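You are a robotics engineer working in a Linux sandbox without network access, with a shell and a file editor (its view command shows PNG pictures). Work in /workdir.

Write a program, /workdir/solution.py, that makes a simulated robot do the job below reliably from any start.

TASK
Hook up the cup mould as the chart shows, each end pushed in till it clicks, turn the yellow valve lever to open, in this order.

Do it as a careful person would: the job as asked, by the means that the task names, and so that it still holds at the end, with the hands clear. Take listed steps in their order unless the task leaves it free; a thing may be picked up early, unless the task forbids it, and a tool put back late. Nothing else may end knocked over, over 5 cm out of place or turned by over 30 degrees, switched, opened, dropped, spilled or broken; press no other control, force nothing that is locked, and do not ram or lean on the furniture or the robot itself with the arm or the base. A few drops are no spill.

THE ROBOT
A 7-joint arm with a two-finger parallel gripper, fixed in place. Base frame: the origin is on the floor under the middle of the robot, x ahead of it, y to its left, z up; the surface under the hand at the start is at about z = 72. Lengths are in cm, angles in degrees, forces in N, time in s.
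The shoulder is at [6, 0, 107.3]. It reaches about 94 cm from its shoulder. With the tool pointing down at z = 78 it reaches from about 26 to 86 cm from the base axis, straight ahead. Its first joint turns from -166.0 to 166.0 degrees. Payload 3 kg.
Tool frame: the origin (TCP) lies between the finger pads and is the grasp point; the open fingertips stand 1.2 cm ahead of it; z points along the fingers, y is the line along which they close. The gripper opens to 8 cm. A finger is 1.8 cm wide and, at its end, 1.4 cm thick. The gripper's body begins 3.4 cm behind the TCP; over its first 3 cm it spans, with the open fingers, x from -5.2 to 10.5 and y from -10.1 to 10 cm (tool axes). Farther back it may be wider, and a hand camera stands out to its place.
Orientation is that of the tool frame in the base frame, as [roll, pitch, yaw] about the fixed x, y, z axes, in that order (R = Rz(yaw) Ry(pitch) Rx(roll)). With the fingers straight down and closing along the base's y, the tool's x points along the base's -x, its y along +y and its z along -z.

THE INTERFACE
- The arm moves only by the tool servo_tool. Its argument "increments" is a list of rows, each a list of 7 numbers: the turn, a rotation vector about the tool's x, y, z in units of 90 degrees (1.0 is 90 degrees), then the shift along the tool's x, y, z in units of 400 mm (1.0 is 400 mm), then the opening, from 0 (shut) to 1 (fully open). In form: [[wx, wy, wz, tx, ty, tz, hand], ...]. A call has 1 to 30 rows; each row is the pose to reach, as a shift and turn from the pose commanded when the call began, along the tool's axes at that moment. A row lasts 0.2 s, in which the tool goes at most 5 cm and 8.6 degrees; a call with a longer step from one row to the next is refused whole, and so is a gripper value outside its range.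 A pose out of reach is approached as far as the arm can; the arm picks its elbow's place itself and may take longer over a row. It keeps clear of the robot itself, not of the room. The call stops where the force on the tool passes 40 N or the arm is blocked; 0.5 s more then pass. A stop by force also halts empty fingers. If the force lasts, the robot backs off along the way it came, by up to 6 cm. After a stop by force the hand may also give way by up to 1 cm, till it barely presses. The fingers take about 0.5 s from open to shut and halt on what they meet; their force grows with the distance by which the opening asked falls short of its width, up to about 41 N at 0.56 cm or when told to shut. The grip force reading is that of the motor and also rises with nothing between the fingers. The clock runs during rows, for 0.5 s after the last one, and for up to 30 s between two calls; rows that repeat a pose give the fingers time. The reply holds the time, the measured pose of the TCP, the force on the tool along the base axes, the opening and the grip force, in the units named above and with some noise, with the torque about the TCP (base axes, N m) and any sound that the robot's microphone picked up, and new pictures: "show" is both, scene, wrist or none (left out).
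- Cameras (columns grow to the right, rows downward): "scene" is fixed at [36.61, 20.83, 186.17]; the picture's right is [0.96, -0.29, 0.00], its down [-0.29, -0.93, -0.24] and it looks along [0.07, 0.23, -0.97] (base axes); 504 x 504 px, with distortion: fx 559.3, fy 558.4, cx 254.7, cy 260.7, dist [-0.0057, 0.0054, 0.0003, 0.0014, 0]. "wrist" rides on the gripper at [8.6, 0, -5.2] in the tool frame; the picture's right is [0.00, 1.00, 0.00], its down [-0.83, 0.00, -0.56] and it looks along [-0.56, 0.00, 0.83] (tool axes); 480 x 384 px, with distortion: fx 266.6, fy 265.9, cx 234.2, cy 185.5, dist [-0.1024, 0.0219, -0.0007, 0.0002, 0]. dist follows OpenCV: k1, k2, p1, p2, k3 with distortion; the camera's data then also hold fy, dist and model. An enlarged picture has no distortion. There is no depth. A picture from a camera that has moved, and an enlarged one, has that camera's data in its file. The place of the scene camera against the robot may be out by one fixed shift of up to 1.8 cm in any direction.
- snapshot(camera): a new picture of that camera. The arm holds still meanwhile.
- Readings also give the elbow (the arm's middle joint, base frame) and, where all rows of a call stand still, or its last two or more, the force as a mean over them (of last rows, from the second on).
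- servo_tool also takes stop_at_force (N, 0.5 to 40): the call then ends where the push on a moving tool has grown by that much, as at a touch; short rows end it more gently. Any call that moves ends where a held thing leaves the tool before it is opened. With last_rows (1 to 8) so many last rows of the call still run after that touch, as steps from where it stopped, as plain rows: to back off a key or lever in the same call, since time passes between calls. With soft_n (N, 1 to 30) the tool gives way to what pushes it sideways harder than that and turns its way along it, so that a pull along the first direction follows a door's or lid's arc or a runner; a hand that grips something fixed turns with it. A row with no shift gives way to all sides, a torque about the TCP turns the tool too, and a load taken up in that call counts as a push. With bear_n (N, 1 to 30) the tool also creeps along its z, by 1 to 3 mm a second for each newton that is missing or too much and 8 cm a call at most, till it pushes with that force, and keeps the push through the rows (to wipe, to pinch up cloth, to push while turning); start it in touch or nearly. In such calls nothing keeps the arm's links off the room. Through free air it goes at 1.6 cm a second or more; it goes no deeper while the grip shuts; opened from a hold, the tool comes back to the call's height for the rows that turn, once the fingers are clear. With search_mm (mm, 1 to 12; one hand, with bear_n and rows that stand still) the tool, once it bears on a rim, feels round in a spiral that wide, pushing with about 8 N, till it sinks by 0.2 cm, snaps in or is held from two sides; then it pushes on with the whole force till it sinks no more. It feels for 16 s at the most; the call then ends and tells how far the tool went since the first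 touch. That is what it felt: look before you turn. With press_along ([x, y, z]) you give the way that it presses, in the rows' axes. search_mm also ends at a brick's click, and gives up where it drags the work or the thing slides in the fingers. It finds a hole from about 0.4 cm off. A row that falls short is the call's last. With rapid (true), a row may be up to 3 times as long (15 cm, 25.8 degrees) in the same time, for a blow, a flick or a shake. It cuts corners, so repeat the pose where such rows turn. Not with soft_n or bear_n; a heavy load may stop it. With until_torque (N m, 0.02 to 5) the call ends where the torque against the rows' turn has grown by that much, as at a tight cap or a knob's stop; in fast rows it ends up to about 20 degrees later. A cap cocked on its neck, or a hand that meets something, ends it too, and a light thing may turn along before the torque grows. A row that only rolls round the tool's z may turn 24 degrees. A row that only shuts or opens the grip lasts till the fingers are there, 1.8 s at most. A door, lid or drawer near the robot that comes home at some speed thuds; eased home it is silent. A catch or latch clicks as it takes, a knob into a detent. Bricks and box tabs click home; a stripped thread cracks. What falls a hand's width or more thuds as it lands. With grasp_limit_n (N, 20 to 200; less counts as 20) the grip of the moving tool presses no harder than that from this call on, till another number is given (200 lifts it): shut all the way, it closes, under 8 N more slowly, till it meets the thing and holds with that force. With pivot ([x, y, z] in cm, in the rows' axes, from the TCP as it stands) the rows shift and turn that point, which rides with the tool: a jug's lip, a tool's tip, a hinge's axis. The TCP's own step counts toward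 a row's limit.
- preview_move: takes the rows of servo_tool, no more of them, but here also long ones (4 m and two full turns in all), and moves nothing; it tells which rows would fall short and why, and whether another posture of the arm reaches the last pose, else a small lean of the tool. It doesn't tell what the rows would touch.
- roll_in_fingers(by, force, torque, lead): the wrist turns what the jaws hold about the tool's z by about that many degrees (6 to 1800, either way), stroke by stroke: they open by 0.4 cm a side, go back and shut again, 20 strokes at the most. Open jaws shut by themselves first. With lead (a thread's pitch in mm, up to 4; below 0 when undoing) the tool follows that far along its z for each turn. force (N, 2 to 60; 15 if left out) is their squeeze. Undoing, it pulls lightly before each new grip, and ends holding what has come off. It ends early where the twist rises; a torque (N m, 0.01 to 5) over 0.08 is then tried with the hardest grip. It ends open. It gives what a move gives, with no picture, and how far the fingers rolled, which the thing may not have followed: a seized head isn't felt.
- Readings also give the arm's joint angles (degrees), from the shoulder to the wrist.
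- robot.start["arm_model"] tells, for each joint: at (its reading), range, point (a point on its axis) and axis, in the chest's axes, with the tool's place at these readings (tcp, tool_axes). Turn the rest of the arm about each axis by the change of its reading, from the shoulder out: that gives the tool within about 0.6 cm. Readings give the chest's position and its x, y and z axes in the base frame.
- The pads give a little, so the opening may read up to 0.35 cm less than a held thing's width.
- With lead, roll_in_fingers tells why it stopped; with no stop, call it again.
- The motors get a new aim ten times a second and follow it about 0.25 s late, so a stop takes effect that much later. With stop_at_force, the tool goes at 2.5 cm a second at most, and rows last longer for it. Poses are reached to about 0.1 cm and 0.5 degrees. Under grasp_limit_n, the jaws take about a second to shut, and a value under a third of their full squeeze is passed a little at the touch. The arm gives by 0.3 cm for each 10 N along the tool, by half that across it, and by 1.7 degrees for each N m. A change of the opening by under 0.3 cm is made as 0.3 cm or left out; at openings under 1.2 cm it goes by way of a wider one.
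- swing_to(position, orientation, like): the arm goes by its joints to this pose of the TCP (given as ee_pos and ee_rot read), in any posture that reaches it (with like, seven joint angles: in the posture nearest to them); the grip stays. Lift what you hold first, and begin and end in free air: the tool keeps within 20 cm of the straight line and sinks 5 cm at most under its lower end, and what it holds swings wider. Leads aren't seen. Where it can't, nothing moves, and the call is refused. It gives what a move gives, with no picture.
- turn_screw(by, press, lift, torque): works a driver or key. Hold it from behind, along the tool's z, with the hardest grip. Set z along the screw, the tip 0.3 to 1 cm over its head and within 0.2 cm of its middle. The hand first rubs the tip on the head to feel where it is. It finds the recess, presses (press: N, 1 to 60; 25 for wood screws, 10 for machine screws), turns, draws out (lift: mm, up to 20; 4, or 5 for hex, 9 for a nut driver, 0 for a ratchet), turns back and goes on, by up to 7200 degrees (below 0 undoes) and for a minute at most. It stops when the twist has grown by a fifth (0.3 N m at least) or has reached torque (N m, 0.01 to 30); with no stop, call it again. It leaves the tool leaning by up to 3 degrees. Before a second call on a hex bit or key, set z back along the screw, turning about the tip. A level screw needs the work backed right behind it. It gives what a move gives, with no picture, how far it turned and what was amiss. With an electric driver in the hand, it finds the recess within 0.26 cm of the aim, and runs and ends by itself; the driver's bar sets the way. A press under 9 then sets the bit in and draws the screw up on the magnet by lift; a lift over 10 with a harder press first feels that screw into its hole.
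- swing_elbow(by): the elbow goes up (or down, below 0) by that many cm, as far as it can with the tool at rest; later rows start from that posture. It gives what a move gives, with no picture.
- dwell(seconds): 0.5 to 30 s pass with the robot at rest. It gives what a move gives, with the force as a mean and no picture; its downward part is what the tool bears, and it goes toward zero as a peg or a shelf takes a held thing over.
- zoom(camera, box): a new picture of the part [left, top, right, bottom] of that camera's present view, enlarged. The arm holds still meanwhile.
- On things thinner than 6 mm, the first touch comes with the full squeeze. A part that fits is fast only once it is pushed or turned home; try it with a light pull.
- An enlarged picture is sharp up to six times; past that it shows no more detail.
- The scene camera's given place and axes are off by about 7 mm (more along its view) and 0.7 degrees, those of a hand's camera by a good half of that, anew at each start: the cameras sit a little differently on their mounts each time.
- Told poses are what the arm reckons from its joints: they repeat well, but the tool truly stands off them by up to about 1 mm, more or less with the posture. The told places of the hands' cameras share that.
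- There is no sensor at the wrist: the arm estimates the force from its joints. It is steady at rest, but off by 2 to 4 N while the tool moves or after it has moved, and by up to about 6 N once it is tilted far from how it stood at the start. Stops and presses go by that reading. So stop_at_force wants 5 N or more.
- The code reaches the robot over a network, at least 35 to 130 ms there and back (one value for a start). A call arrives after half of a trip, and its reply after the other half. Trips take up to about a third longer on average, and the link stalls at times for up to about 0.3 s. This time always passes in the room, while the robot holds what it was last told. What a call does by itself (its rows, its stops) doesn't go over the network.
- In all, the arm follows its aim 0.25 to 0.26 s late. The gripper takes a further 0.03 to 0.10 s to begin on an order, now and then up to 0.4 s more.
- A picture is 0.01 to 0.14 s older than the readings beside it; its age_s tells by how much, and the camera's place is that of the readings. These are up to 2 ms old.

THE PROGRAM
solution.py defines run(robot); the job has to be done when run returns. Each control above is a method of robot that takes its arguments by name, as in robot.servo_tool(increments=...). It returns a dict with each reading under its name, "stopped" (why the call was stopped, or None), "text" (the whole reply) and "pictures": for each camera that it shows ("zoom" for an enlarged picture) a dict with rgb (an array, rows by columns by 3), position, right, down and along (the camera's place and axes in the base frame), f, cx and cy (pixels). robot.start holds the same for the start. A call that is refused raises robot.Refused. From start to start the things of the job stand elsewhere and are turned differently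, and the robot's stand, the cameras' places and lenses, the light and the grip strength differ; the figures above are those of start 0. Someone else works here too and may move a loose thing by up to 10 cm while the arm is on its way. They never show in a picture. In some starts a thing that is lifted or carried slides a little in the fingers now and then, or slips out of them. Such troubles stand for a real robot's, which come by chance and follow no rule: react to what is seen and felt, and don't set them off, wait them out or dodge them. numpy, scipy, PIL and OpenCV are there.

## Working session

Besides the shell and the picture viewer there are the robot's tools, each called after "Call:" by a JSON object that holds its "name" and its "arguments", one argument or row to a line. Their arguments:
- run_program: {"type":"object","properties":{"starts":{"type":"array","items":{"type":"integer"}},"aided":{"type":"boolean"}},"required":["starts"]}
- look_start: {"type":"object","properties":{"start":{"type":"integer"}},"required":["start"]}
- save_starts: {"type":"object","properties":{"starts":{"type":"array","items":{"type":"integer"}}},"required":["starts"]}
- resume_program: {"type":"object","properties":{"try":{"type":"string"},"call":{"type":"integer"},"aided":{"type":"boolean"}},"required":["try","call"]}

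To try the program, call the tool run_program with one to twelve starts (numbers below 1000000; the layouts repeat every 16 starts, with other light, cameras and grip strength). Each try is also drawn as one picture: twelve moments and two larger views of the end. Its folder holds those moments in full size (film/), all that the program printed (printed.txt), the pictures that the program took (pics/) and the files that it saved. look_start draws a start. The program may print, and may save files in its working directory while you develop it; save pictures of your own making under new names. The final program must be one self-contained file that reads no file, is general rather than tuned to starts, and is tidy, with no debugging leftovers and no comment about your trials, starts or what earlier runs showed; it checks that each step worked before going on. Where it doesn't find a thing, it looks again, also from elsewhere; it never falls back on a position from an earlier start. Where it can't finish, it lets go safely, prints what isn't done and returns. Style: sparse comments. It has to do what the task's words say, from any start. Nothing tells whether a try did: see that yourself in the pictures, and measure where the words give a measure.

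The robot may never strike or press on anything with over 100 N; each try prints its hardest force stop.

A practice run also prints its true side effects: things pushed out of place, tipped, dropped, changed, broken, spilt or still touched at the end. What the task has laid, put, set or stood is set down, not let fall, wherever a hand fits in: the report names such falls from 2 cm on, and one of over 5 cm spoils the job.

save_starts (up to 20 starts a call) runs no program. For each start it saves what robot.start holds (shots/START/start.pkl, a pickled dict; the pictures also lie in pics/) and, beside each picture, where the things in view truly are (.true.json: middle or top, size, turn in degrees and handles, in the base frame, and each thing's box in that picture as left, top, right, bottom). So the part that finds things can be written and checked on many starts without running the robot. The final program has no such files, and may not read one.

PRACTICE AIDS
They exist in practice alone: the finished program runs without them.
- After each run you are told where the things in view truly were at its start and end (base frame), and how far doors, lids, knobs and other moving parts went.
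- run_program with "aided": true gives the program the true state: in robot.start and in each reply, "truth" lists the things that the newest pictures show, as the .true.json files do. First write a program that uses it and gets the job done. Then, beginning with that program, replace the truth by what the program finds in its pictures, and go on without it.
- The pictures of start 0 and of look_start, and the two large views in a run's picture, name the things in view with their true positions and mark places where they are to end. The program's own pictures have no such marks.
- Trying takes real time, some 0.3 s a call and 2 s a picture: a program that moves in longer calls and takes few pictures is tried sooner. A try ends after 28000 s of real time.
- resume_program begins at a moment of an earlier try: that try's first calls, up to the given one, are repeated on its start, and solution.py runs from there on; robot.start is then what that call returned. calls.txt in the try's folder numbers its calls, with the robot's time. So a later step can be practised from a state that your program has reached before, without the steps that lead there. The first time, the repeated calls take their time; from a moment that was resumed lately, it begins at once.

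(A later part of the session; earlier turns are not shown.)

```bash
cd /workdir; cat > lib0.py <<'E'
import pickle
import numpy as np
import cv2
from scipy.spatial.transform import Rotation as Rot
np.set_printoptions(precision=2, suppress=True, linewidth=200)

def pose_of(r):
    return np.array(r['ee_pos'], float), Rot.from_euler('xyz', r['ee_rot'], degrees=True).as_matrix()

class Arm:
    def __init__(s, robot):
        s.r = robot; s.last = robot.start
        s.p, s.R = pose_of(robot.start); s.w = 1.0; s.n = 0
    def rows(s, way, step=4.0, turn=7.5):
        rows = []; p, R, w = s.p, s.R, s.w
        for p1, R1, w1 in way:
            rv = Rot.from_matrix(R.T @ R1).as_rotvec()
            n = max(1, int(np.ceil(max(np.linalg.norm(p1 - p) / step, np.degrees(np.linalg.norm(rv)) / turn))))
            for k in range(1, n + 1):
                rows.append((p + (p1 - p) * k / n, R @ Rot.from_rotvec(rv * k / n).as_matrix(), w1))
            p, R, w = p1, R1, w1
        return rows
    def send(s, rows, **kw):
        for i in range(0, len(rows), 30):
            part = rows[i:i + 30]
            inc = [list(map(float, np.r_[Rot.from_matrix(s.R.T @ R).as_rotvec() / (np.pi / 2), s.R.T @ (p - s.p) / 40, w])) for p, R, w in part]
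            s.last = s.r.servo_tool(increments=inc, **kw)
            s.p, s.R, s.w = part[-1]
            if s.last['stopped']:
                print('STOP', s.last['stopped']); s.p, s.R = pose_of(s.last); break
        return s.last
    def go(s, p=None, R=None, w=None, step=4.0, turn=7.5, hold=1, **kw):
        t = (s.p if p is None else np.array(p, float), s.R if R is None else R, s.w if w is None else w)
        return s.send(s.rows([t], step, turn) + [t] * hold, **kw)
    def save(s, name, rep):
        for k, pic in rep['pictures'].items():
            cv2.imwrite(f'{name}_{k}.png', pic['rgb'][:, :, ::-1])
        d = dict(rep); d['tool'] = pose_of(s.last)
        pickle.dump(d, open(f'{name}.pkl', 'wb'))

def frame(robot):
    T = robot.start['truth']
    T = T['things'] if isinstance(T, dict) and 'things' in T else T
    lv = [t for t in T if 'lever' in t['name']][0]
    p = np.array(lv['pivot'], float); h = np.array(lv['handles'][0])
    a = np.radians(np.round(np.degrees(np.arctan2(h[1] - p[1], h[0] - p[0])) / 5) * 5)
    F = np.array([[np.cos(a), -np.sin(a), 0], [np.sin(a), np.cos(a), 0], [0, 0, 1]])
    p[2] = 72
    return p, F

def tool_R(heading, tilt):
    h = np.array([heading[0], heading[1], 0.0]); h /= np.linalg.norm(h)
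    t = np.radians(tilt); up = np.array([0, 0, 1.0])
    z = h * np.sin(t) - up * np.cos(t); x = -h * np.cos(t) - up * np.sin(t)
    return np.column_stack([x, np.cross(z, x), z])
E
cat > solution.py <<'E'
import sys
sys.path.insert(0, '/workdir')
from lib0 import *
def run(robot):
    print(robot.start['truth'])
    a = Arm(robot)
    O, F = frame(robot)
    W = lambda *q: O + F @ np.array(q, float)
    for i, u in enumerate([2, 16, 28, 38, 50]):
        r = a.go(W(u, -14, 14), tool_R(F[:, 1], 20))
        print(r['text'])
        a.save(f'v{i}', robot.snapshot(camera='wrist'))
        a.save(f'z{i}', robot.zoom(camera='wrist', box=[120, 60, 360, 252]))
    a.save('s', robot.snapshot(camera='scene'))
E
```

```text
(no output)
```

Call:
{"name": "run_program", "arguments": {
  "starts": [0],
  "aided": true
}}

```text
start 0: the program ran to its end; ended at 11 s after 16 calls; force stops 0; side effects: none; picture: runs/003_start0/film.png
truly, at the start (base frame, cm): red hose middle [33.3, 64.4, 72.5]; red coupling middle [21.8, 76.6, 72.8], turned 106.0 degrees; red coupling middle [44.9, 52.2, 72.8], turned -42.0 degrees; blue hose middle [22.8, 53.6, 72.5]; blue coupling middle [10.1, 63.8, 72.8], turned -150.0 degrees; blue coupling middle [35.6, 43.5, 72.8], turned -84.0 degrees; black hose middle [43.3, 49.8, 72.6]; black coupling middle [33.1, 58.3, 72.8], turned -39.0 degrees; black coupling middle [53.5, 41.3, 72.8], turned 140.0 degrees; green lead middle [57.0, 28.8, 72.5]; green plug middle [47.7, 39.6, 72.8], turned 30.0 degrees; green plug middle [66.3, 18.0, 72.8], turned 49.0 degrees; orange lead middle [57.6, 20.0, 72.4]; orange plug middle [46.2, 33.1, 72.8], turned 38.0 degrees; orange plug middle [69.0, 7.0, 72.8], turned 47.0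 degrees; yellow valve lever middle [37.3, 68.9, 82.1], turned to 0.0 degrees (shut 0.0, open 90.0)
truly, at the end (base frame, cm): red hose middle [33.3, 64.4, 72.5]; red coupling middle [21.8, 76.6, 72.8], turned 106.0 degrees; red coupling middle [44.9, 52.2, 72.8], turned -42.0 degrees; blue hose middle [22.8, 53.6, 72.5]; blue coupling middle [10.1, 63.8, 72.8], turned -150.0 degrees; blue coupling middle [35.6, 43.5, 72.8], turned -84.0 degrees; black hose middle [43.3, 49.8, 72.6]; black coupling middle [33.1, 58.3, 72.8], turned -39.0 degrees; black coupling middle [53.5, 41.3, 72.8], turned 140.0 degrees; green lead middle [57.0, 28.8, 72.5]; green plug middle [47.7, 39.6, 72.8], turned 30.0 degrees; green plug middle [66.3, 18.0, 72.8], turned 49.0 degrees; orange lead middle [57.6, 20.0, 72.4]; orange plug middle [46.2, 33.1, 72.8], turned 38.0 degrees; orange plug middle [69.0, 7.0, 72.8], turned 47.0 degrees; yellow valve lever middle [37.3, 68.9, 82.1], turned to 0.0 degrees (shut 0.0, open 90.0)
truly, parts that move: yellow valve lever turns from 0 (shut) to 90 (open) degrees: 0 at the start, 0 to 0 on the way, 0 at the end
ze': [1.7, 1.7, 5.0], 'yaw': 38.0, 'tilt': 90, 'foot_top_z': [72.0, 73.7]}, {'name': 'orange plug', 'centre': [69.0, 7.0, 72.8], 'size': [1.7, 1.7, 5.0], 'yaw': 47.0, 'tilt': 90, 'foot_top_z': [72.0, 73.7]}, {'name': 'yellow valve lever', 'centre': [37.3, 68.9, 82.1], 'handles': [[38.4, 67.8, 82.2]], 'moves': 'turns', 'axis': [0.0, 0.0, 1.0], 'pivot': [35.8, 70.4, 81.0], 'now': 0.0, 'shut_open': [0.0, 90.0]}]
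clock: 3.0
ee_pos: [27.27, 59.11, 86.01]
ee_rot: [-180.0, 19.9, -135.0]
ft_force: [0.7, -0.3, -1.1]
wrist_torque: [0.16, 0.19, 0.23]
gripper_width: 8.0
grip_force: 0.1
joint angles: [61.3, 27.0, 7.3, 120.5, -38.2, 17.6, 57.4]
elbow: [15.5, 19.5, 131.71]
joints allow a turn about the tool's z of: [130.0, -280.0]
chest position: [0.01, -0.0, 107.3]
chest axes: [[1.0, 0.0, 0.0], [0.0, 1.0, 0.0], [0.0, 0.0, 1.0]]
clock: 4.9
ee_pos: [37.18, 49.18, 85.95]
ee_rot: [179.9, 19.9, -135.1]
ft_force: [1.1, 0.4, 0.3]
wrist_torque: [0.0, 0.39, 0.22]
gripper_width: 8.0
grip_force: 0.0
joint angles: [46.5, 21.9, 7.5, 131.1, -36.5, 9.2, 43.2]
elbow: [18.6, 14.81, 133.59]
joints allow a turn about the tool's z of: [150.0, -270.0]
chest position: [0.01, -0.0, 107.3]
chest axes: [[1.0, -0.0001, 0.0], [0.0001, 1.0, 0.0], [0.0, 0.0, 1.0]]
clock: 6.7
ee_pos: [45.7, 40.71, 85.97]
ee_rot: [179.9, 19.9, -135.0]
ft_force: [0.8, 0.6, -0.7]
wrist_torque: [-0.02, 0.27, 0.16]
gripper_width: 8.0
grip_force: 0.1
joint angles: [27.6, 20.9, 13.7, 134.7, -30.8, 5.8, 24.8]
elbow: [21.69, 10.41, 134.01]
joints allow a turn about the tool's z of: [170.0, -260.0]
chest position: [0.01, -0.0, 107.3]
chest axes: [[1.0, -0.0001, 0.0], [0.0001, 1.0, 0.0], [0.0, 0.0, 1.0]]
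clock: 8.4
ee_pos: [52.81, 33.59, 85.96]
ee_rot: [-180.0, 19.9, -135.0]
ft_force: [1.0, 0.3, -0.6]
wrist_torque: [0.09, 0.35, 0.09]
gripper_width: 8.0
grip_force: 0.0
joint angles: [9.2, 22.9, 22.1, 133.6, -25.6, 6.4, 8.3]
elbow: [24.6, 6.19, 133.39]
joints allow a turn about the tool's z of: [180.0, -250.0]
chest position: [0.01, -0.0, 107.3]
chest axes: [[1.0, -0.0001, 0.0], [0.0001, 1.0, 0.0], [0.0, 0.0, 1.0]]
clock: 10.3
ee_pos: [61.28, 25.1, 85.98]
ee_rot: [-180.0, 19.9, -135.0]
ft_force: [-1.0, -0.1, -0.4]
wrist_torque: [0.11, 0.09, 0.04]
gripper_width: 8.0
grip_force: 0.0
joint angles: [-8.8, 28.4, 29.7, 126.9, -21.6, 11.0, -8.6]
elbow: [27.69, 0.8, 131.7]
joints allow a turn about the tool's z of: [180.0, -230.0]
chest position: [0.01, -0.0, 107.3]
chest axes: [[1.0, -0.0001, 0.0], [0.0001, 1.0, 0.0], [0.0, 0.0, 1.0]]
```

```bash
cd /workdir; ls runs/003_start0 runs/003_start0/pics; cd runs/003_start0; cat calls.txt | cut -c1-200; python3 -c "
import cv2,numpy as np,pickle
print(cv2.imread('z0_zoom.png').shape)
d=pickle.load(open('z0.pkl','rb')); print({k:v for k,v in d['pictures']['zoom'].items() if k!='rgb'}); print(d.keys()); print(d['text'])
v=[cv2.imread(f'v{i}_wrist.png') for i in range(5)]; v.append(v[0]*0)
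cv2.imwrite('/workdir/tmp/a.png',np.vstack([np.hstack(v[:3]),np.hstack(v[3:])]))
v=[cv2.imread(f'z{i}_zoom.png') for i in range(5)]; v.append(v[0]*0)
cv2.imwrite('/workdir/tmp/b.png',np.vstack([np.hstack(v[:3]),np.hstack(v[3:])]))
"
```

```text
runs/003_start0:
calls.txt
film
film.png
pics
printed.txt
s.pkl
s_scene.png
solution.py
v0.pkl
v0_wrist.png
v1.pkl
v1_wrist.png
v2.pkl
v2_wrist.png
v3.pkl
v3_wrist.png
v4.pkl
v4_wrist.png
z0.pkl
z0_zoom.png
z1.pkl
z1_zoom.png
z2.pkl
z2_zoom.png
z3.pkl
z3_zoom.png
z4.pkl
z4_zoom.png

runs/003_start0/pics:
000_scene.json
000_scene.png
000_wrist.json
000_wrist.png
002_wrist.json
002_wrist.png
003_zoom.json
003_zoom.png
005_wrist.json
005_wrist.png
007_zoom.json
007_zoom.png
009_wrist.json
009_wrist.png
010_zoom.json
010_zoom.png
012_wrist.json
012_wrist.png
013_zoom.json
013_zoom.png
016_wrist.json
016_wrist.png
017_zoom.json
017_zoom.png
018_scene.json
018_scene.png
1 3.0 s servo_tool
2 3.1 s snapshot
3 3.2 s zoom
4 4.9 s servo_tool
5 5.0 s snapshot
6 5.2 s zoom
7 6.7 s servo_tool
8 6.8 s snapshot
9 6.9 s zoom
10 8.4 s servo_tool
11 8.5 s snapshot
12 8.6 s zoom
13 10.3 s servo_tool
14 10.4 s snapshot
15 10.5 s zoom
16 10.7 s snapshot
(384, 480, 3)
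{'position': array([20.24, 52.15, 88.  ]), 'right': array([-7.070e-01,  7.072e-01, -2.000e-04]), 'down': array([0.4148, 0.4149, 0.8098]), 'along': array([ 0.5726,  0.5725, -0.5868]), 'f': 510.6, 'cx': 228.0, 'cy': 252.1, 'age_s': 0.02}
dict_keys(['stopped', 'text', '1.92 times; it has an f, cx and cy of its own', 'truth', 'pictures', 'tool'])
1.92 times; it has an f, cx and cy of its own
```

View /workdir/tmp/a.png

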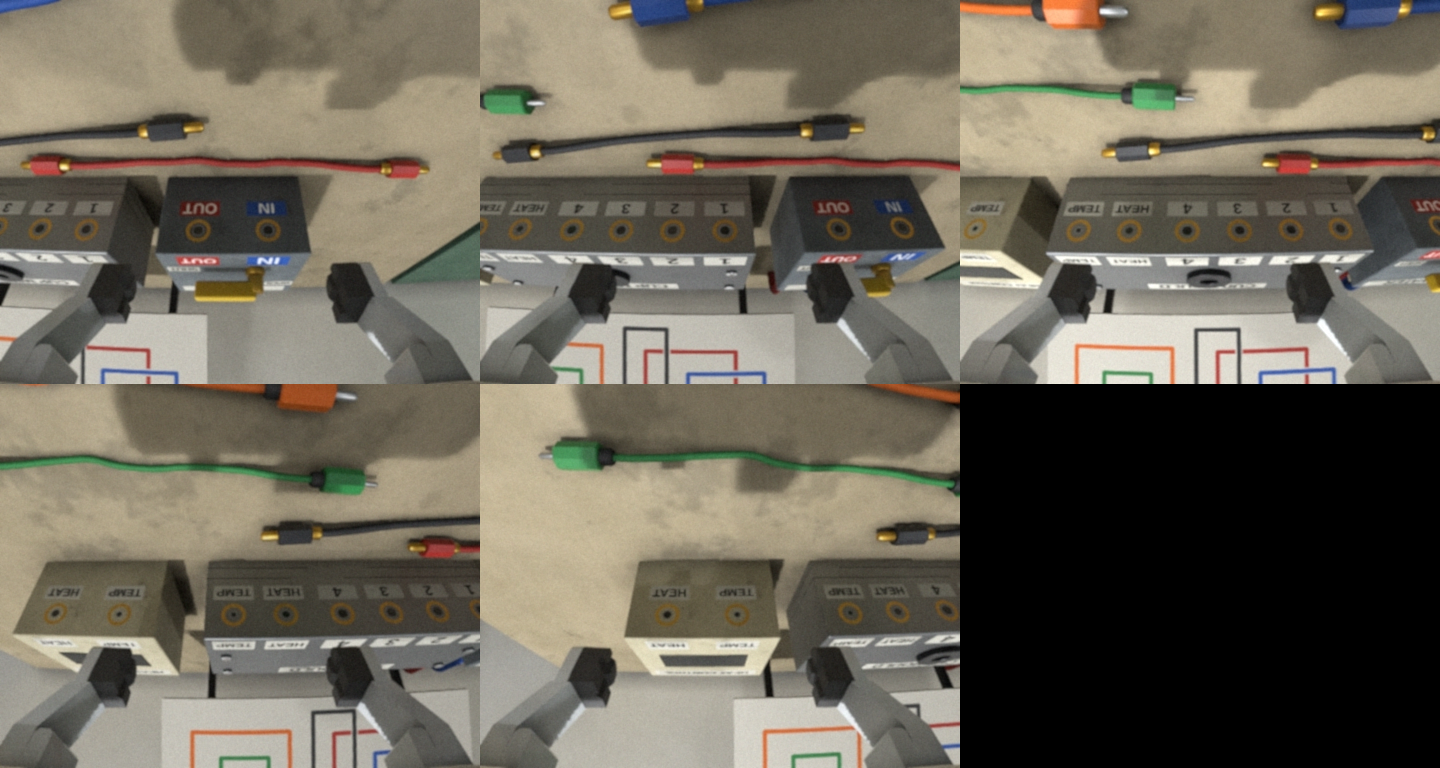

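View /workdir/tmp/b.png

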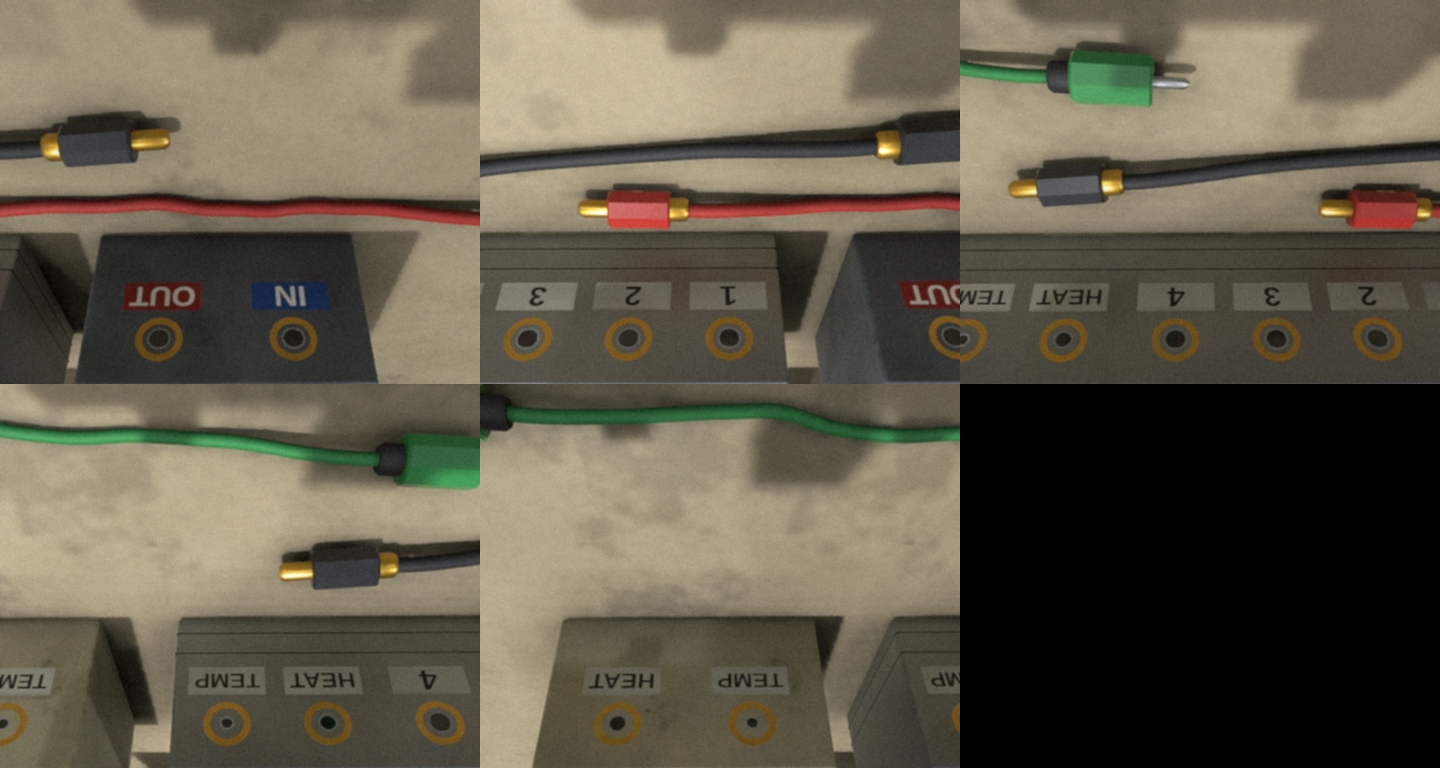

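```bash
cd /workdir; cat >> lib0.py <<'E'

class Cam:
    def __init__(s, pic):
        s.rgb = pic['rgb']; s.p = np.array(pic['position'], float)
        M = np.array([pic['right'], pic['down'], pic['along']], float)
        U, _, V = np.linalg.svd(M); s.M = U @ V
        s.K = np.array([[pic['f'], 0, pic['cx']], [0, pic.get('fy', pic['f']), pic['cy']], [0, 0, 1.0]])
        s.d = np.array(pic.get('dist', np.zeros(5)), float)
    def proj(s, P):
        P = np.asarray(P, float); q = (P - s.p) @ s.M.T
        x, y = q[..., 0] / q[..., 2], q[..., 1] / q[..., 2]
        k1, k2, p1, p2, k3 = s.d; r2 = x * x + y * y; g = 1 + r2 * (k1 + r2 * (k2 + r2 * k3))
        xd = x * g + 2 * p1 * x * y + p2 * (r2 + 2 * x * x); yd = y * g + p1 * (r2 + 2 * y * y) + 2 * p2 * x * y
        return np.stack([s.K[0, 0] * xd + s.K[0, 2], s.K[1, 1] * yd + s.K[1, 2]], -1)
    def ray(s, uv):
        uv = np.asarray(uv, float); n = cv2.undistortPointsIter(uv.reshape(-1, 1, 2), s.K, s.d, None, None, (3, 30, 1e-9)).reshape(-1, 2)
        d = np.c_[n, np.ones(len(n))] @ s.M
        return (d / np.linalg.norm(d, axis=1)[:, None]).reshape(uv.shape[:-1] + (3,))
    def hit(s, uv, p0, n):
        d = s.ray(uv); t = ((np.asarray(p0) - s.p) @ n) / (d @ n)
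        return s.p + d * t[..., None]
    def warp(s, o, a, b, na, nb):
        P = o + np.arange(na)[None, :, None] * a + np.arange(nb)[:, None, None] * b
        uv = s.proj(P).astype(np.float32)
        return cv2.remap(s.rgb, uv[..., 0], uv[..., 1], cv2.INTER_LINEAR)
def tri(rays):
    A = np.zeros((3, 3)); b = np.zeros(3)
    for p, d in rays:
        Q = np.eye(3) - np.outer(d, d); A += Q; b += Q @ p
    X = np.linalg.solve(A, b)
    return X, [float(np.linalg.norm(np.cross(X - p, d))) for p, d in rays]
def load(f):
    d = pickle.load(open(f, 'rb')); return Cam(list(d['pictures'].values())[0]), d
E
cat > tmp/t1.py <<'E'
import sys; sys.path.insert(0,'/workdir')
from lib0 import *
a=np.radians(-45);F = np.array([[np.cos(a), -np.sin(a), 0], [np.sin(a), np.cos(a), 0], [0, 0, 1]]);O=np.array([35.8,70.4,72])
C=[load(f'runs/003_start0/v{i}.pkl')[0] for i in range(5)]
obs={'IN':[(0,267,230),(1,421,229)],'OUT':[(0,198,230),(1,358,229)],'1':[(0,86,229),(1,244,230),(2,375,229)],'2':[(0,39,228),(1,192,230),(2,331,230),(3,437,226)],
'3':[(1,141,230),(2,280,230),(3,390,228)],'4':[(1,91,229),(2,227,230),(3,342,228),(4,465,226)],'H':[(1,39,229),(2,169,230),(3,286,229),(4,417,227)],'T':[(2,118,230),(3,233,230),(4,370,228)],
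'T2':[(2,15,228),(3,118,230),(4,257,230)],'H2':[(3,55,229),(4,187,230)]}
for k,o in obs.items():
    X,e=tri([(C[i].p,C[i].ray([u,v])) for i,u,v in o]); print(k,F.T@(X-O),np.array(e))
ims=[]
for i in range(5):
    c=load(f'runs/003_start0/z{i}.pkl')[0]
    ims.append(C[i].warp(O+F@[-5,-3.3,12],F[:,0]/24,-F[:,2]/24,24*62,24*13)[:,:,::-1])
cv2.imwrite('tmp/a.png',np.vstack(ims[:5]))
c=load('runs/003_start0/s.pkl')[0]
cv2.imwrite('tmp/b.png',c.warp(O+F@[-10,25,8.5],F[:,0]/20,-F[:,1]/20,20*75,20*40)[:,:,::-1])
E
python3 tmp/t1.py
```

```text
IN [-0.92 -3.16  5.76] [0.06 0.06]
OUT [ 5.02 -3.11  5.68] [0. 0.]
1 [15.18 -2.84  5.55] [0.07 0.12 0.08]
2 [19.54 -3.27  5.73] [0.07 0.03 0.03 0.13]
3 [24.02 -3.14  5.67] [0.07 0.07 0.06]
4 [28.56 -3.2   5.65] [0.1  0.04 0.08 0.05]
H [33.52 -3.27  5.73] [0.16 0.01 0.08 0.08]
T [38.03 -3.28  5.72] [0.06 0.01 0.06]
T2 [48.02 -3.24  5.77] [0.03 0.05 0.05]
H2 [54.01 -3.19  5.75] [0.05 0.05]
```

View /workdir/tmp/a.png

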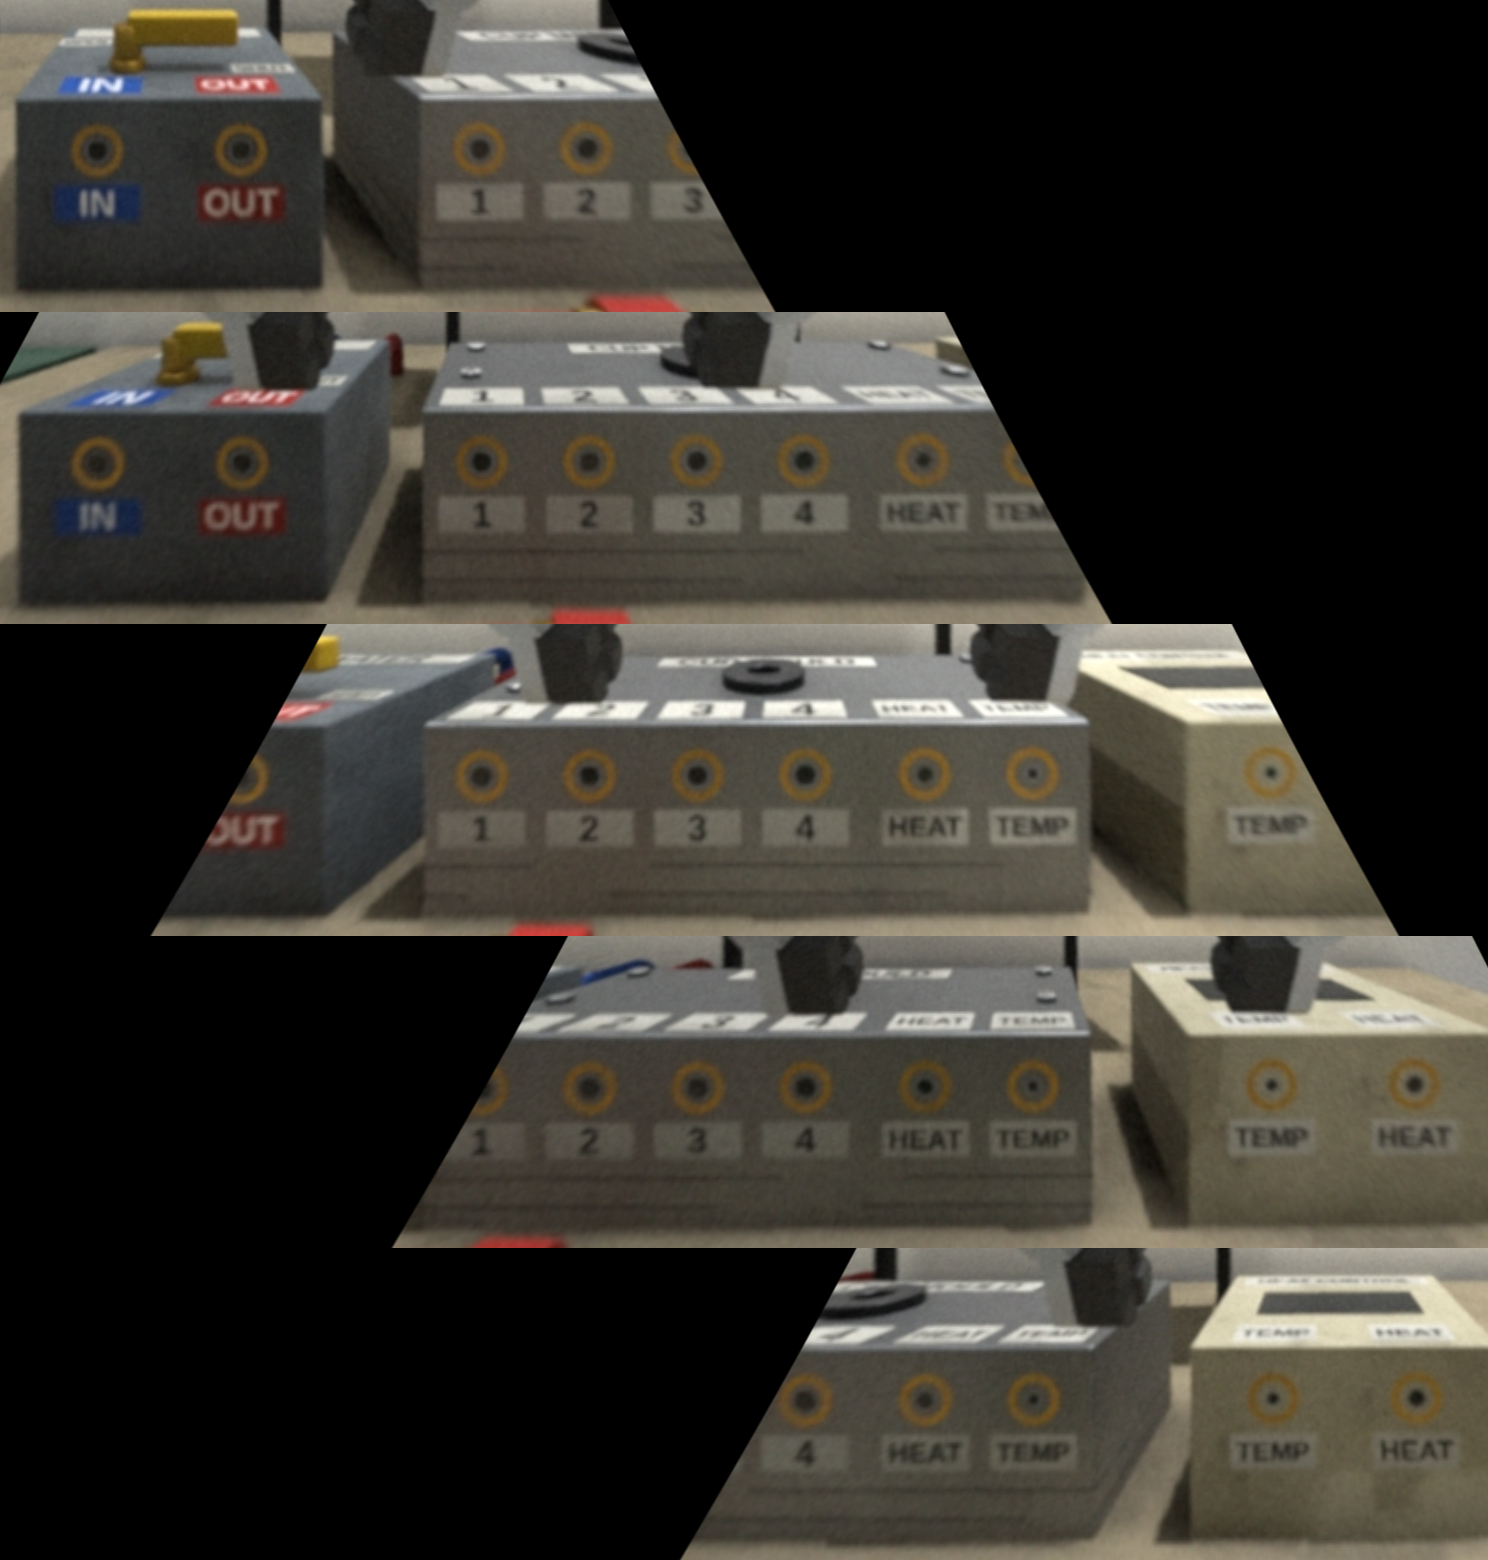

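```bash
cd /workdir; cat >> lib0.py <<'E'
def truth_ends(T, colour):
    line = [t for t in T if t['name'].startswith(colour) and 'corners' in t]
    out = []
    for t in T:
        if t['name'].startswith(colour) and 'size' in t:
            c = np.array(t['centre'], float)
            k = np.array(line[0]['corners'], float); k = k[np.argmin(np.linalg.norm(k - c, axis=1))]
            d = c - k; out.append((c, d / np.linalg.norm(d)))
    return out
def brief(tag, r):
    print(tag, r['clock'], r['ee_pos'], r['ee_rot'], 'F', r['ft_force'], 'T', r['wrist_torque'], 'w', r['gripper_width'], r['grip_force'], r['stopped'], [l for l in r['text'].split('\n') if not l.split(':')[0] in ('clock','ee_pos','ee_rot','ft_force','wrist_torque','gripper_width','grip_force','joint angles','elbow','chest position','chest axes',"joints allow a turn about the tool's z of")])
E
cat > solution.py <<'E'
import sys
sys.path.insert(0, '/workdir')
from lib0 import *
def run(robot):
    a = Arm(robot)
    O, F = frame(robot)
    W = lambda *q: O + F @ np.array(q, float)
    up = np.array([0, 0, 1.0])
    ends = sorted(truth_ends(robot.start['truth'], 'blue'), key=lambda e: e[0] @ F[:, 0])
    c, d = ends[0]
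    tilt = 12
    R = tool_R(d, tilt)
    g = c - 0.3 * d; g[2] = 72 + 1.55
    a.go(g + up * 8, R, 0.5)
    a.save('a', robot.snapshot(camera='wrist'))
    a.save('az', robot.zoom(camera='wrist', box=[160, 100, 320, 228]))
    brief('down', a.go(g, step=2))
    a.save('b', robot.snapshot(camera='wrist'))
    a.save('bs', robot.snapshot(camera='scene'))
    brief('grip', a.go(w=0, hold=2))
    a.save('c', robot.zoom(camera='wrist', box=[160, 200, 320, 328]))
    brief('lift', a.go(g + up * 6, step=2))
    a.save('d', robot.zoom(camera='wrist', box=[160, 200, 320, 328]))
    brief('carry', a.go(W(-1, -10, 5.8 + 0.7), tool_R(F[:, 1], tilt), step=2))
    a.save('e', robot.snapshot(camera='wrist'))
    a.save('es', robot.snapshot(camera='scene'))
    brief('near', a.go(W(-1, -7, 5.8 + 0.7), step=2))
    a.save('f', robot.zoom(camera='wrist', box=[160, 200, 320, 328]))
    r = robot.servo_tool(increments=[[0] * 7] * 10, bear_n=25, search_mm=5, press_along=list(a.R.T @ F[:, 1]))
    brief('push', r); a.last = r; a.p, a.R = pose_of(r); print(F.T @ (a.p - O))
    a.save('g', robot.zoom(camera='wrist', box=[160, 200, 320, 328]))
    brief('open', a.go(w=0.42, hold=2))
    brief('up', a.go(a.p + up * 12))
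    a.go(W(-20, -30, 40))
    a.save('hs', robot.snapshot(camera='scene'))
E
```

```text
(no output)
```

Call:
{"name": "run_program", "arguments": {
  "starts": [11],
  "aided": true
}}

```text
start 11: the program ran to its end; ended at 25 s after 21 calls; force stops 0; side effects: none; picture: runs/004_start11/film.png
truly, at the start (base frame, cm): red hose middle [26.8, 59.8, 72.5]; red coupling middle [15.9, 72.5, 72.8], turned 103.0 degrees; red coupling middle [37.8, 47.0, 72.8], turned -45.0 degrees; blue hose middle [24.8, 52.0, 72.5]; blue coupling middle [13.5, 63.8, 72.8], turned -157.0 degrees; blue coupling middle [36.2, 40.3, 72.8], turned -92.0 degrees; black hose middle [44.2, 49.2, 72.6]; black coupling middle [34.6, 58.4, 72.8], turned -43.0 degrees; black coupling middle [53.8, 40.0, 72.8], turned 136.0 degrees; green lead middle [59.8, 26.6, 72.5]; green plug middle [49.2, 36.2, 72.8], turned 37.0 degrees; green plug middle [70.4, 17.1, 72.8], turned 56.0 degrees; orange lead middle [61.1, 19.9, 72.4]; orange plug middle [47.5, 30.5, 72.8], turned 49.0 degrees; orange plug middle [74.7, 9.2, 72.8], turned 58.0 degrees; yellow valve lever middle [37.3, 68.9, 82.1], turned to 0.0 degrees (shut 0.0, open 90.0)
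truly, at the end (base frame, cm): red hose middle [26.8, 59.8, 72.5]; red coupling middle [15.9, 72.5, 72.8], turned 103.0 degrees; red coupling middle [37.8, 47.0, 72.8], turned -45.0 degrees; blue hose middle [20.7, 56.8, 74.2]; blue coupling middle [31.7, 67.8, 78.0], turned 124.0 degrees; blue coupling middle [11.6, 47.7, 65.1], turned -135.0 degrees; black hose middle [44.2, 49.2, 72.6]; black coupling middle [34.6, 58.4, 72.8], turned -43.0 degrees; black coupling middle [53.8, 40.0, 72.8], turned 136.0 degrees; green lead middle [59.8, 26.6, 72.5]; green plug middle [49.2, 36.2, 72.8], turned 37.0 degrees; green plug middle [70.4, 17.1, 72.8], turned 56.0 degrees; orange lead middle [61.1, 19.9, 72.4]; orange plug middle [47.5, 30.5, 72.8], turned 49.0 degrees; orange plug middle [74.7, 9.2, 72.8], turned 58.0 degrees; yellow valve lever middle [37.3, 68.9, 82.1], turned to 0.0 degrees (shut 0.0, open 90.0)
truly, parts that move: yellow valve lever turns from 0 (shut) to 90 (open) degrees: 0 at the start, 0 to 0 on the way, 0 at the end
down 6.3 [13.77, 63.61, 73.57] [-179.9, 12.1, -46.9] F [1.3, 1.7, 2.3] T [0.03, 0.21, 0.09] w 4.0 0.0 None []
grip 8.0 [13.77, 63.6, 73.57] [-179.9, 12.1, -46.9] F [1.3, 1.8, 2.3] T [0.02, 0.23, 0.1] w 1.58 40.3 None ['mean force: [1.21, 1.75, 2.21]']
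lift 9.6 [13.75, 63.6, 79.52] [-179.9, 12.1, -46.9] F [-0.1, 0.3, 0.6] T [0.18, -0.06, -0.04] w 1.58 39.8 None []
carry 12.9 [28.03, 64.04, 78.5] [180.0, 12.1, -135.0] F [-1.0, 1.3, -0.5] T [-0.07, -0.11, -0.06] w 1.58 40.4 None []
near 14.4 [30.16, 66.14, 78.49] [180.0, 12.1, -134.9] F [-1.2, 0.2, -1.7] T [-0.14, -0.17, -0.01] w 1.58 39.9 None []
push 19.1 [31.48, 67.62, 78.69] [-179.7, 10.7, -134.9] F [-1.6, -0.7, -0.1] T [0.05, -0.13, -0.03] w 1.58 40.0 stopped in row 10: it sank and bears again, or is held from two sides; the commanded pose is now the measured one ['mean force: [-6.92, -6.58, 0.65]', 'the tool went since the first touch: [0.78, 0.81, 0.06]', 'heard: snap', 'stopped in row 10: it sank and bears again, or is held from two sides; the commanded pose is now the measured one']
[-1.09 -5.02  6.69]
open 20.6 [31.48, 67.61, 78.69] [-179.6, 10.7, -134.9] F [0.3, -0.1, -0.7] T [0.02, -0.08, -0.03] w 3.38 0.0 None ['mean force: [0.08, -0.07, -0.68]']
up 22.1 [31.5, 67.66, 90.64] [-179.6, 10.7, -134.9] F [-0.4, 0.4, 0.5] T [0.09, -0.25, 0.05] w 3.38 0.0 None []
```

View /workdir/runs/004_start11/film.png

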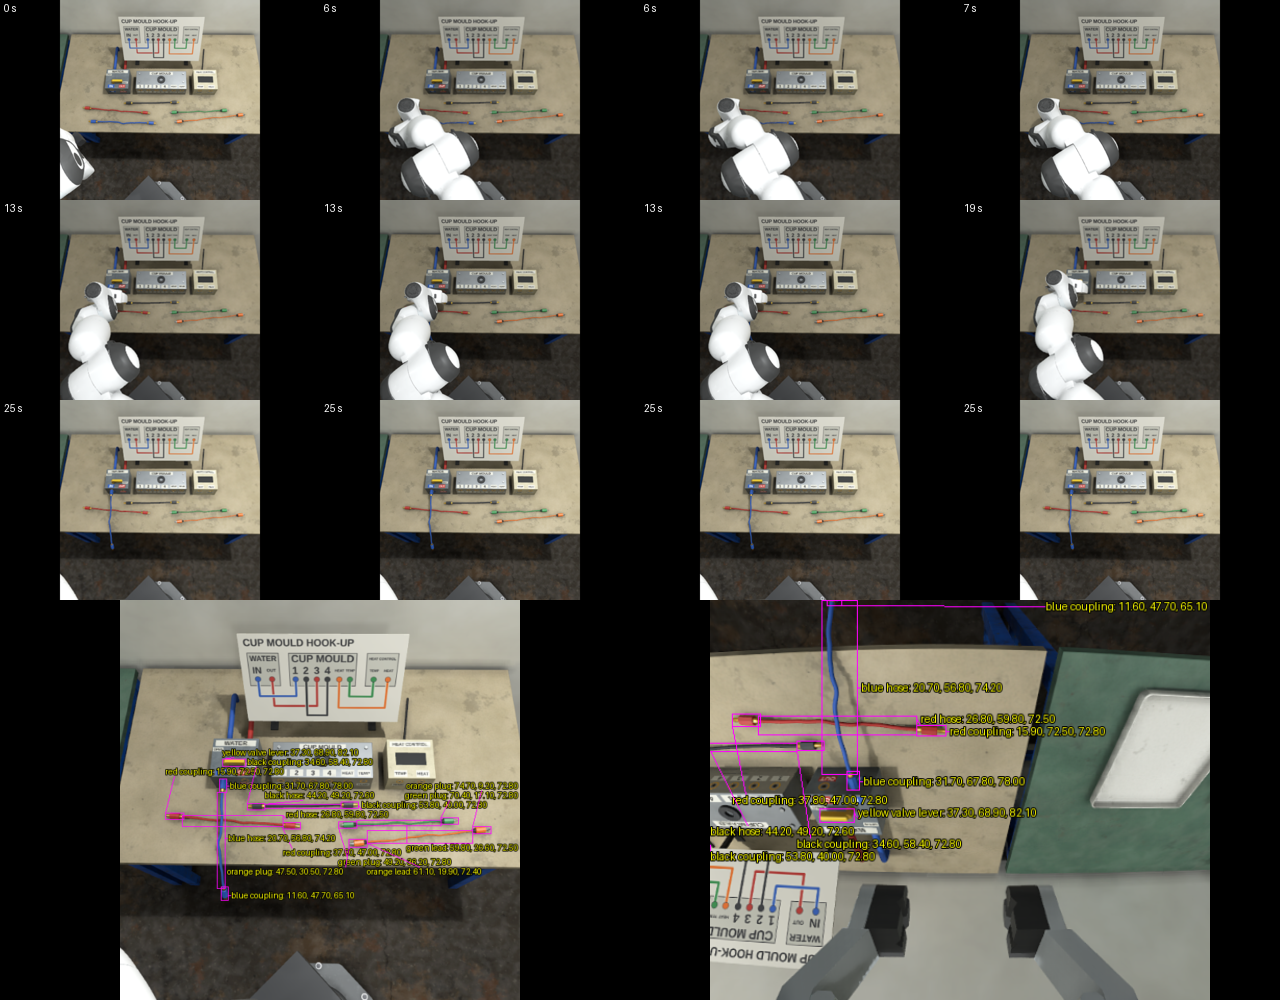

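```bash
cd /workdir; cat > mont.py <<'E'
import sys,cv2,numpy as np
out,cols=sys.argv[1],int(sys.argv[2]); fs=sys.argv[3:]
v=[cv2.imread(f) for f in fs]; H=max(i.shape[0] for i in v); Wd=max(i.shape[1] for i in v)
t=[]
for f,i in zip(fs,v):
    c=np.zeros((H,Wd,3),np.uint8); c[:i.shape[0],:i.shape[1]]=i; cv2.putText(c,f.split('/')[-1][:-4],(5,15),0,0.5,(0,255,255),1); t.append(c)
while len(t)%cols: t.append(t[0]*0)
cv2.imwrite(out,np.vstack([np.hstack(t[i:i+cols]) for i in range(0,len(t),cols)]))
E
cd runs/004_start11; python3 ../../mont.py ../../tmp/a.png 3 a_wrist.png az_zoom.png b_wrist.png c_zoom.png d_zoom.png e_wrist.png f_zoom.png g_zoom.png hs_scene.png
```

```text
(no output)
```

View /workdir/tmp/a.png

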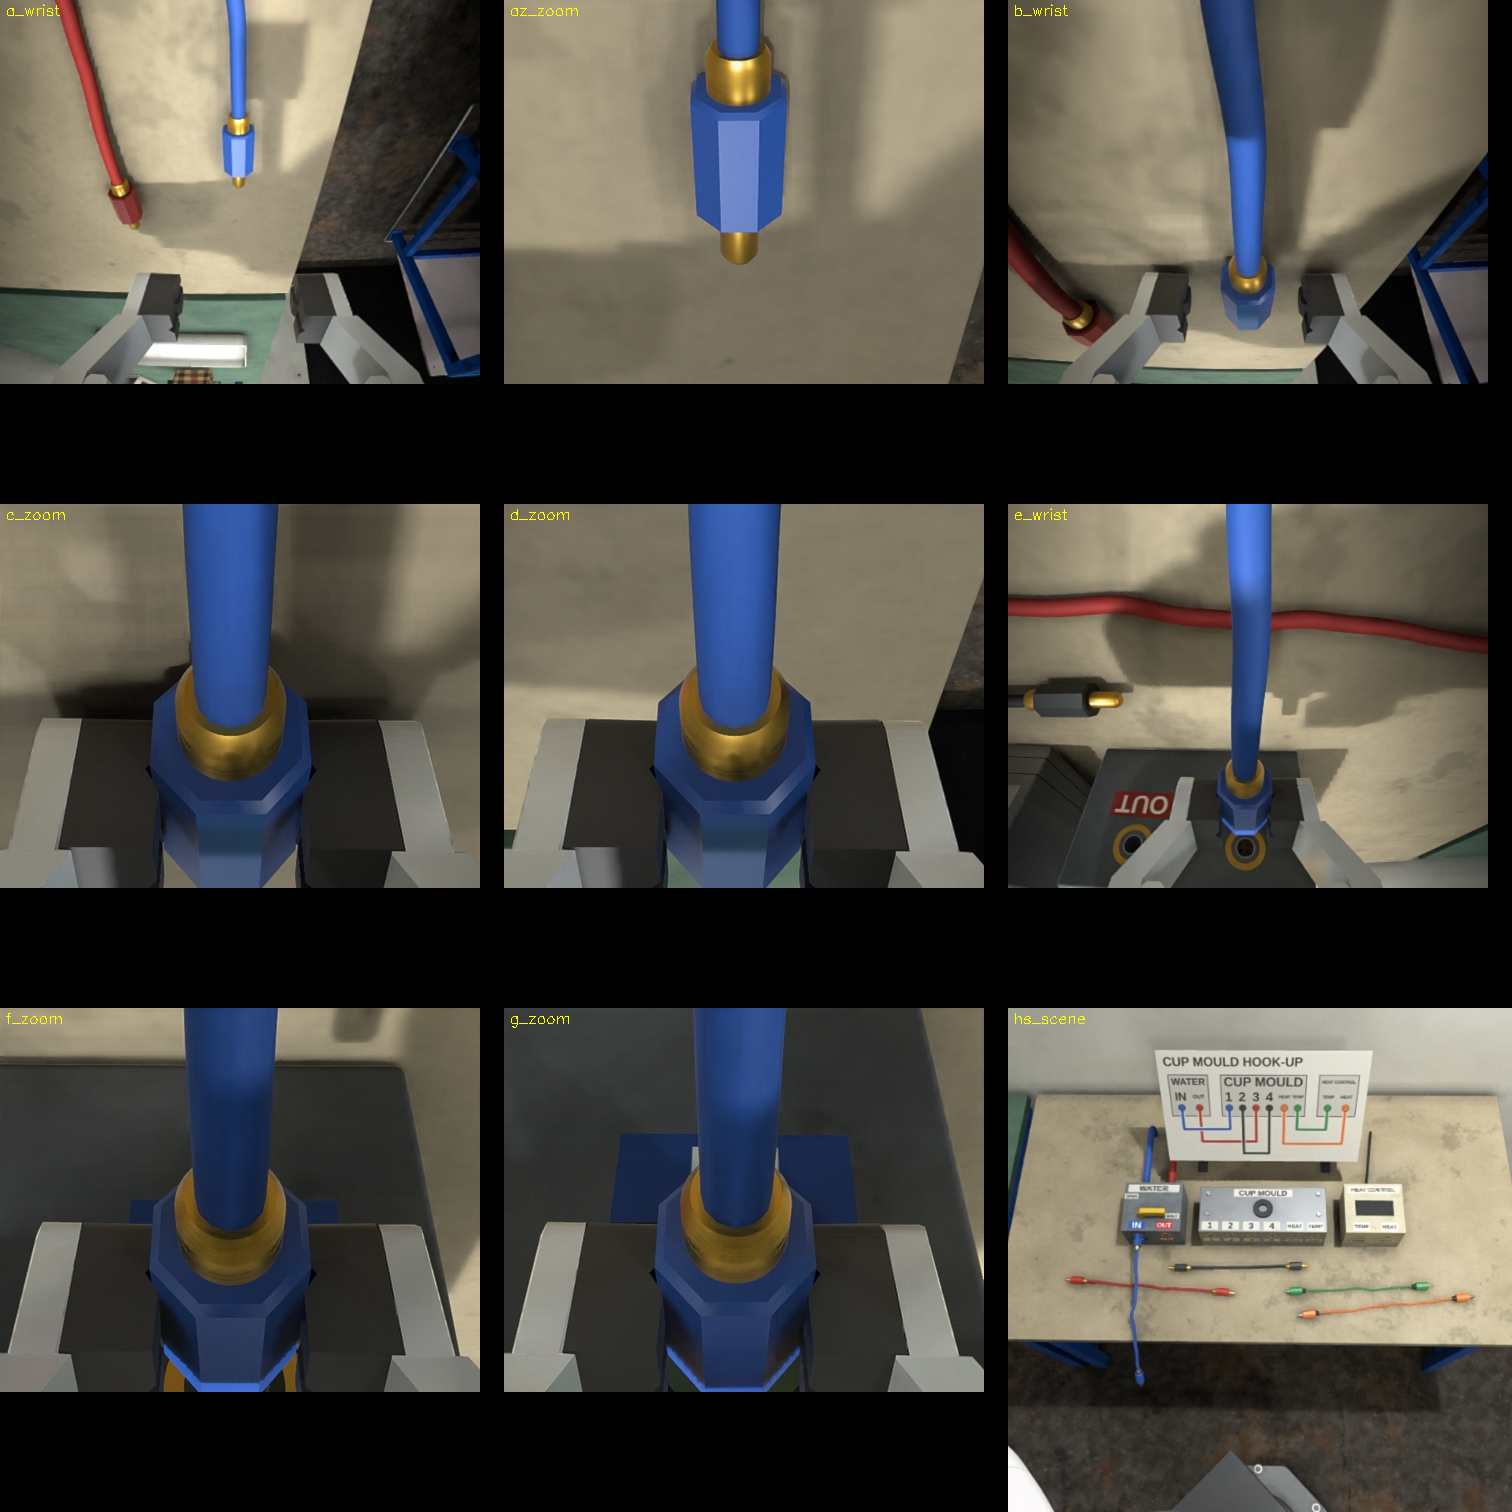

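```bash
cd /workdir; cat > solution.py <<'E'
import sys
sys.path.insert(0, '/workdir')
from lib0 import *
def run(robot):
    a = Arm(robot)
    O, F = frame(robot)
    W = lambda *q: O + F @ np.array(q, float)
    sc = Cam(robot.start['pictures']['scene'])
    def shot(n):
        c = sc.proj(a.p - 8 * a.R[:, 2]); 
        a.save(n, robot.zoom(camera='scene', box=[c[0] - 110, c[1] - 110, c[0] + 110, c[1] + 110]))
    P = W(22, -15, 40)
    d = P - sc.p; d /= np.linalg.norm(d)
    z = F[:, 0] - (F[:, 0] @ d) * d; z /= np.linalg.norm(z)
    a.go(P, tool_R(F[:, 0], 0))
    R = np.column_stack([np.cross(d, z), d, z])
    R2 = np.column_stack([np.cross(-d, z), -d, z])
    Rx = np.column_stack([d, np.cross(z, d), z])
    brief('', a.go(P, Rx)); shot('hx')
    brief('', a.go(w=0, hold=3)); shot('hx0')
    brief('', a.go(P, R)); shot('hy')
E
```

```text
(no output)
```

Call:
{"name": "run_program", "arguments": {
  "starts": [11],
  "aided": true
}}

```text
start 11: the program ran to its end; ended at 14 s after 7 calls; force stops 0; side effects: none; picture: runs/005_start11/film.png
truly, at the start (base frame, cm): red hose middle [26.8, 59.8, 72.5]; red coupling middle [15.9, 72.5, 72.8], turned 103.0 degrees; red coupling middle [37.8, 47.0, 72.8], turned -45.0 degrees; blue hose middle [24.8, 52.0, 72.5]; blue coupling middle [13.5, 63.8, 72.8], turned -157.0 degrees; blue coupling middle [36.2, 40.3, 72.8], turned -92.0 degrees; black hose middle [44.2, 49.2, 72.6]; black coupling middle [34.6, 58.4, 72.8], turned -43.0 degrees; black coupling middle [53.8, 40.0, 72.8], turned 136.0 degrees; green lead middle [59.8, 26.6, 72.5]; green plug middle [49.2, 36.2, 72.8], turned 37.0 degrees; green plug middle [70.4, 17.1, 72.8], turned 56.0 degrees; orange lead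 middle [61.1, 19.9, 72.4]; orange plug middle [47.5, 30.5, 72.8], turned 49.0 degrees; orange plug middle [74.7, 9.2, 72.8], turned 58.0 degrees; yellow valve lever middle [37.3, 68.9, 82.1], turned to 0.0 degrees (shut 0.0, open 90.0)
truly, at the end (base frame, cm): red hose middle [26.8, 59.8, 72.5]; red coupling middle [37.8, 47.0, 72.8], turned -45.0 degrees; blue hose middle [24.8, 52.0, 72.5]; blue coupling middle [36.2, 40.3, 72.8], turned -92.0 degrees; black hose middle [44.2, 49.2, 72.6]; black coupling middle [34.6, 58.4, 72.8], turned -43.0 degrees; black coupling middle [53.8, 40.0, 72.8], turned 136.0 degrees; green lead middle [59.8, 26.6, 72.5]; green plug middle [49.2, 36.2, 72.8], turned 37.0 degrees; green plug middle [70.4, 17.1, 72.8], turned 56.0 degrees; orange lead middle [61.1, 19.9, 72.4]; orange plug middle [47.5, 30.5, 72.8], turned 49.0 degrees; orange plug middle [74.7, 9.2, 72.8], turned 58.0 degrees
truly, parts that move: yellow valve lever turns from 0 (shut) to 90 (open) degrees: 0 at the start, 0 to 0 on the way, 0 at the end
 8.4 [40.75, 44.18, 111.97] [98.7, 64.3, 54.6] F [1.3, 2.4, -1.0] T [0.0, -0.07, -0.18] w 8.0 0.0 None []
 10.4 [40.75, 44.19, 111.96] [98.8, 64.3, 54.7] F [1.2, 2.3, -1.2] T [-0.01, -0.08, -0.15] w 0.0 29.2 None ['mean force: [1.16, 2.43, -0.98]']
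 13.7 [40.8, 44.23, 112.0] [-94.1, 25.4, -134.9] F [1.4, 1.9, -0.3] T [0.13, -0.14, -0.43] w 0.0 29.0 None []
```

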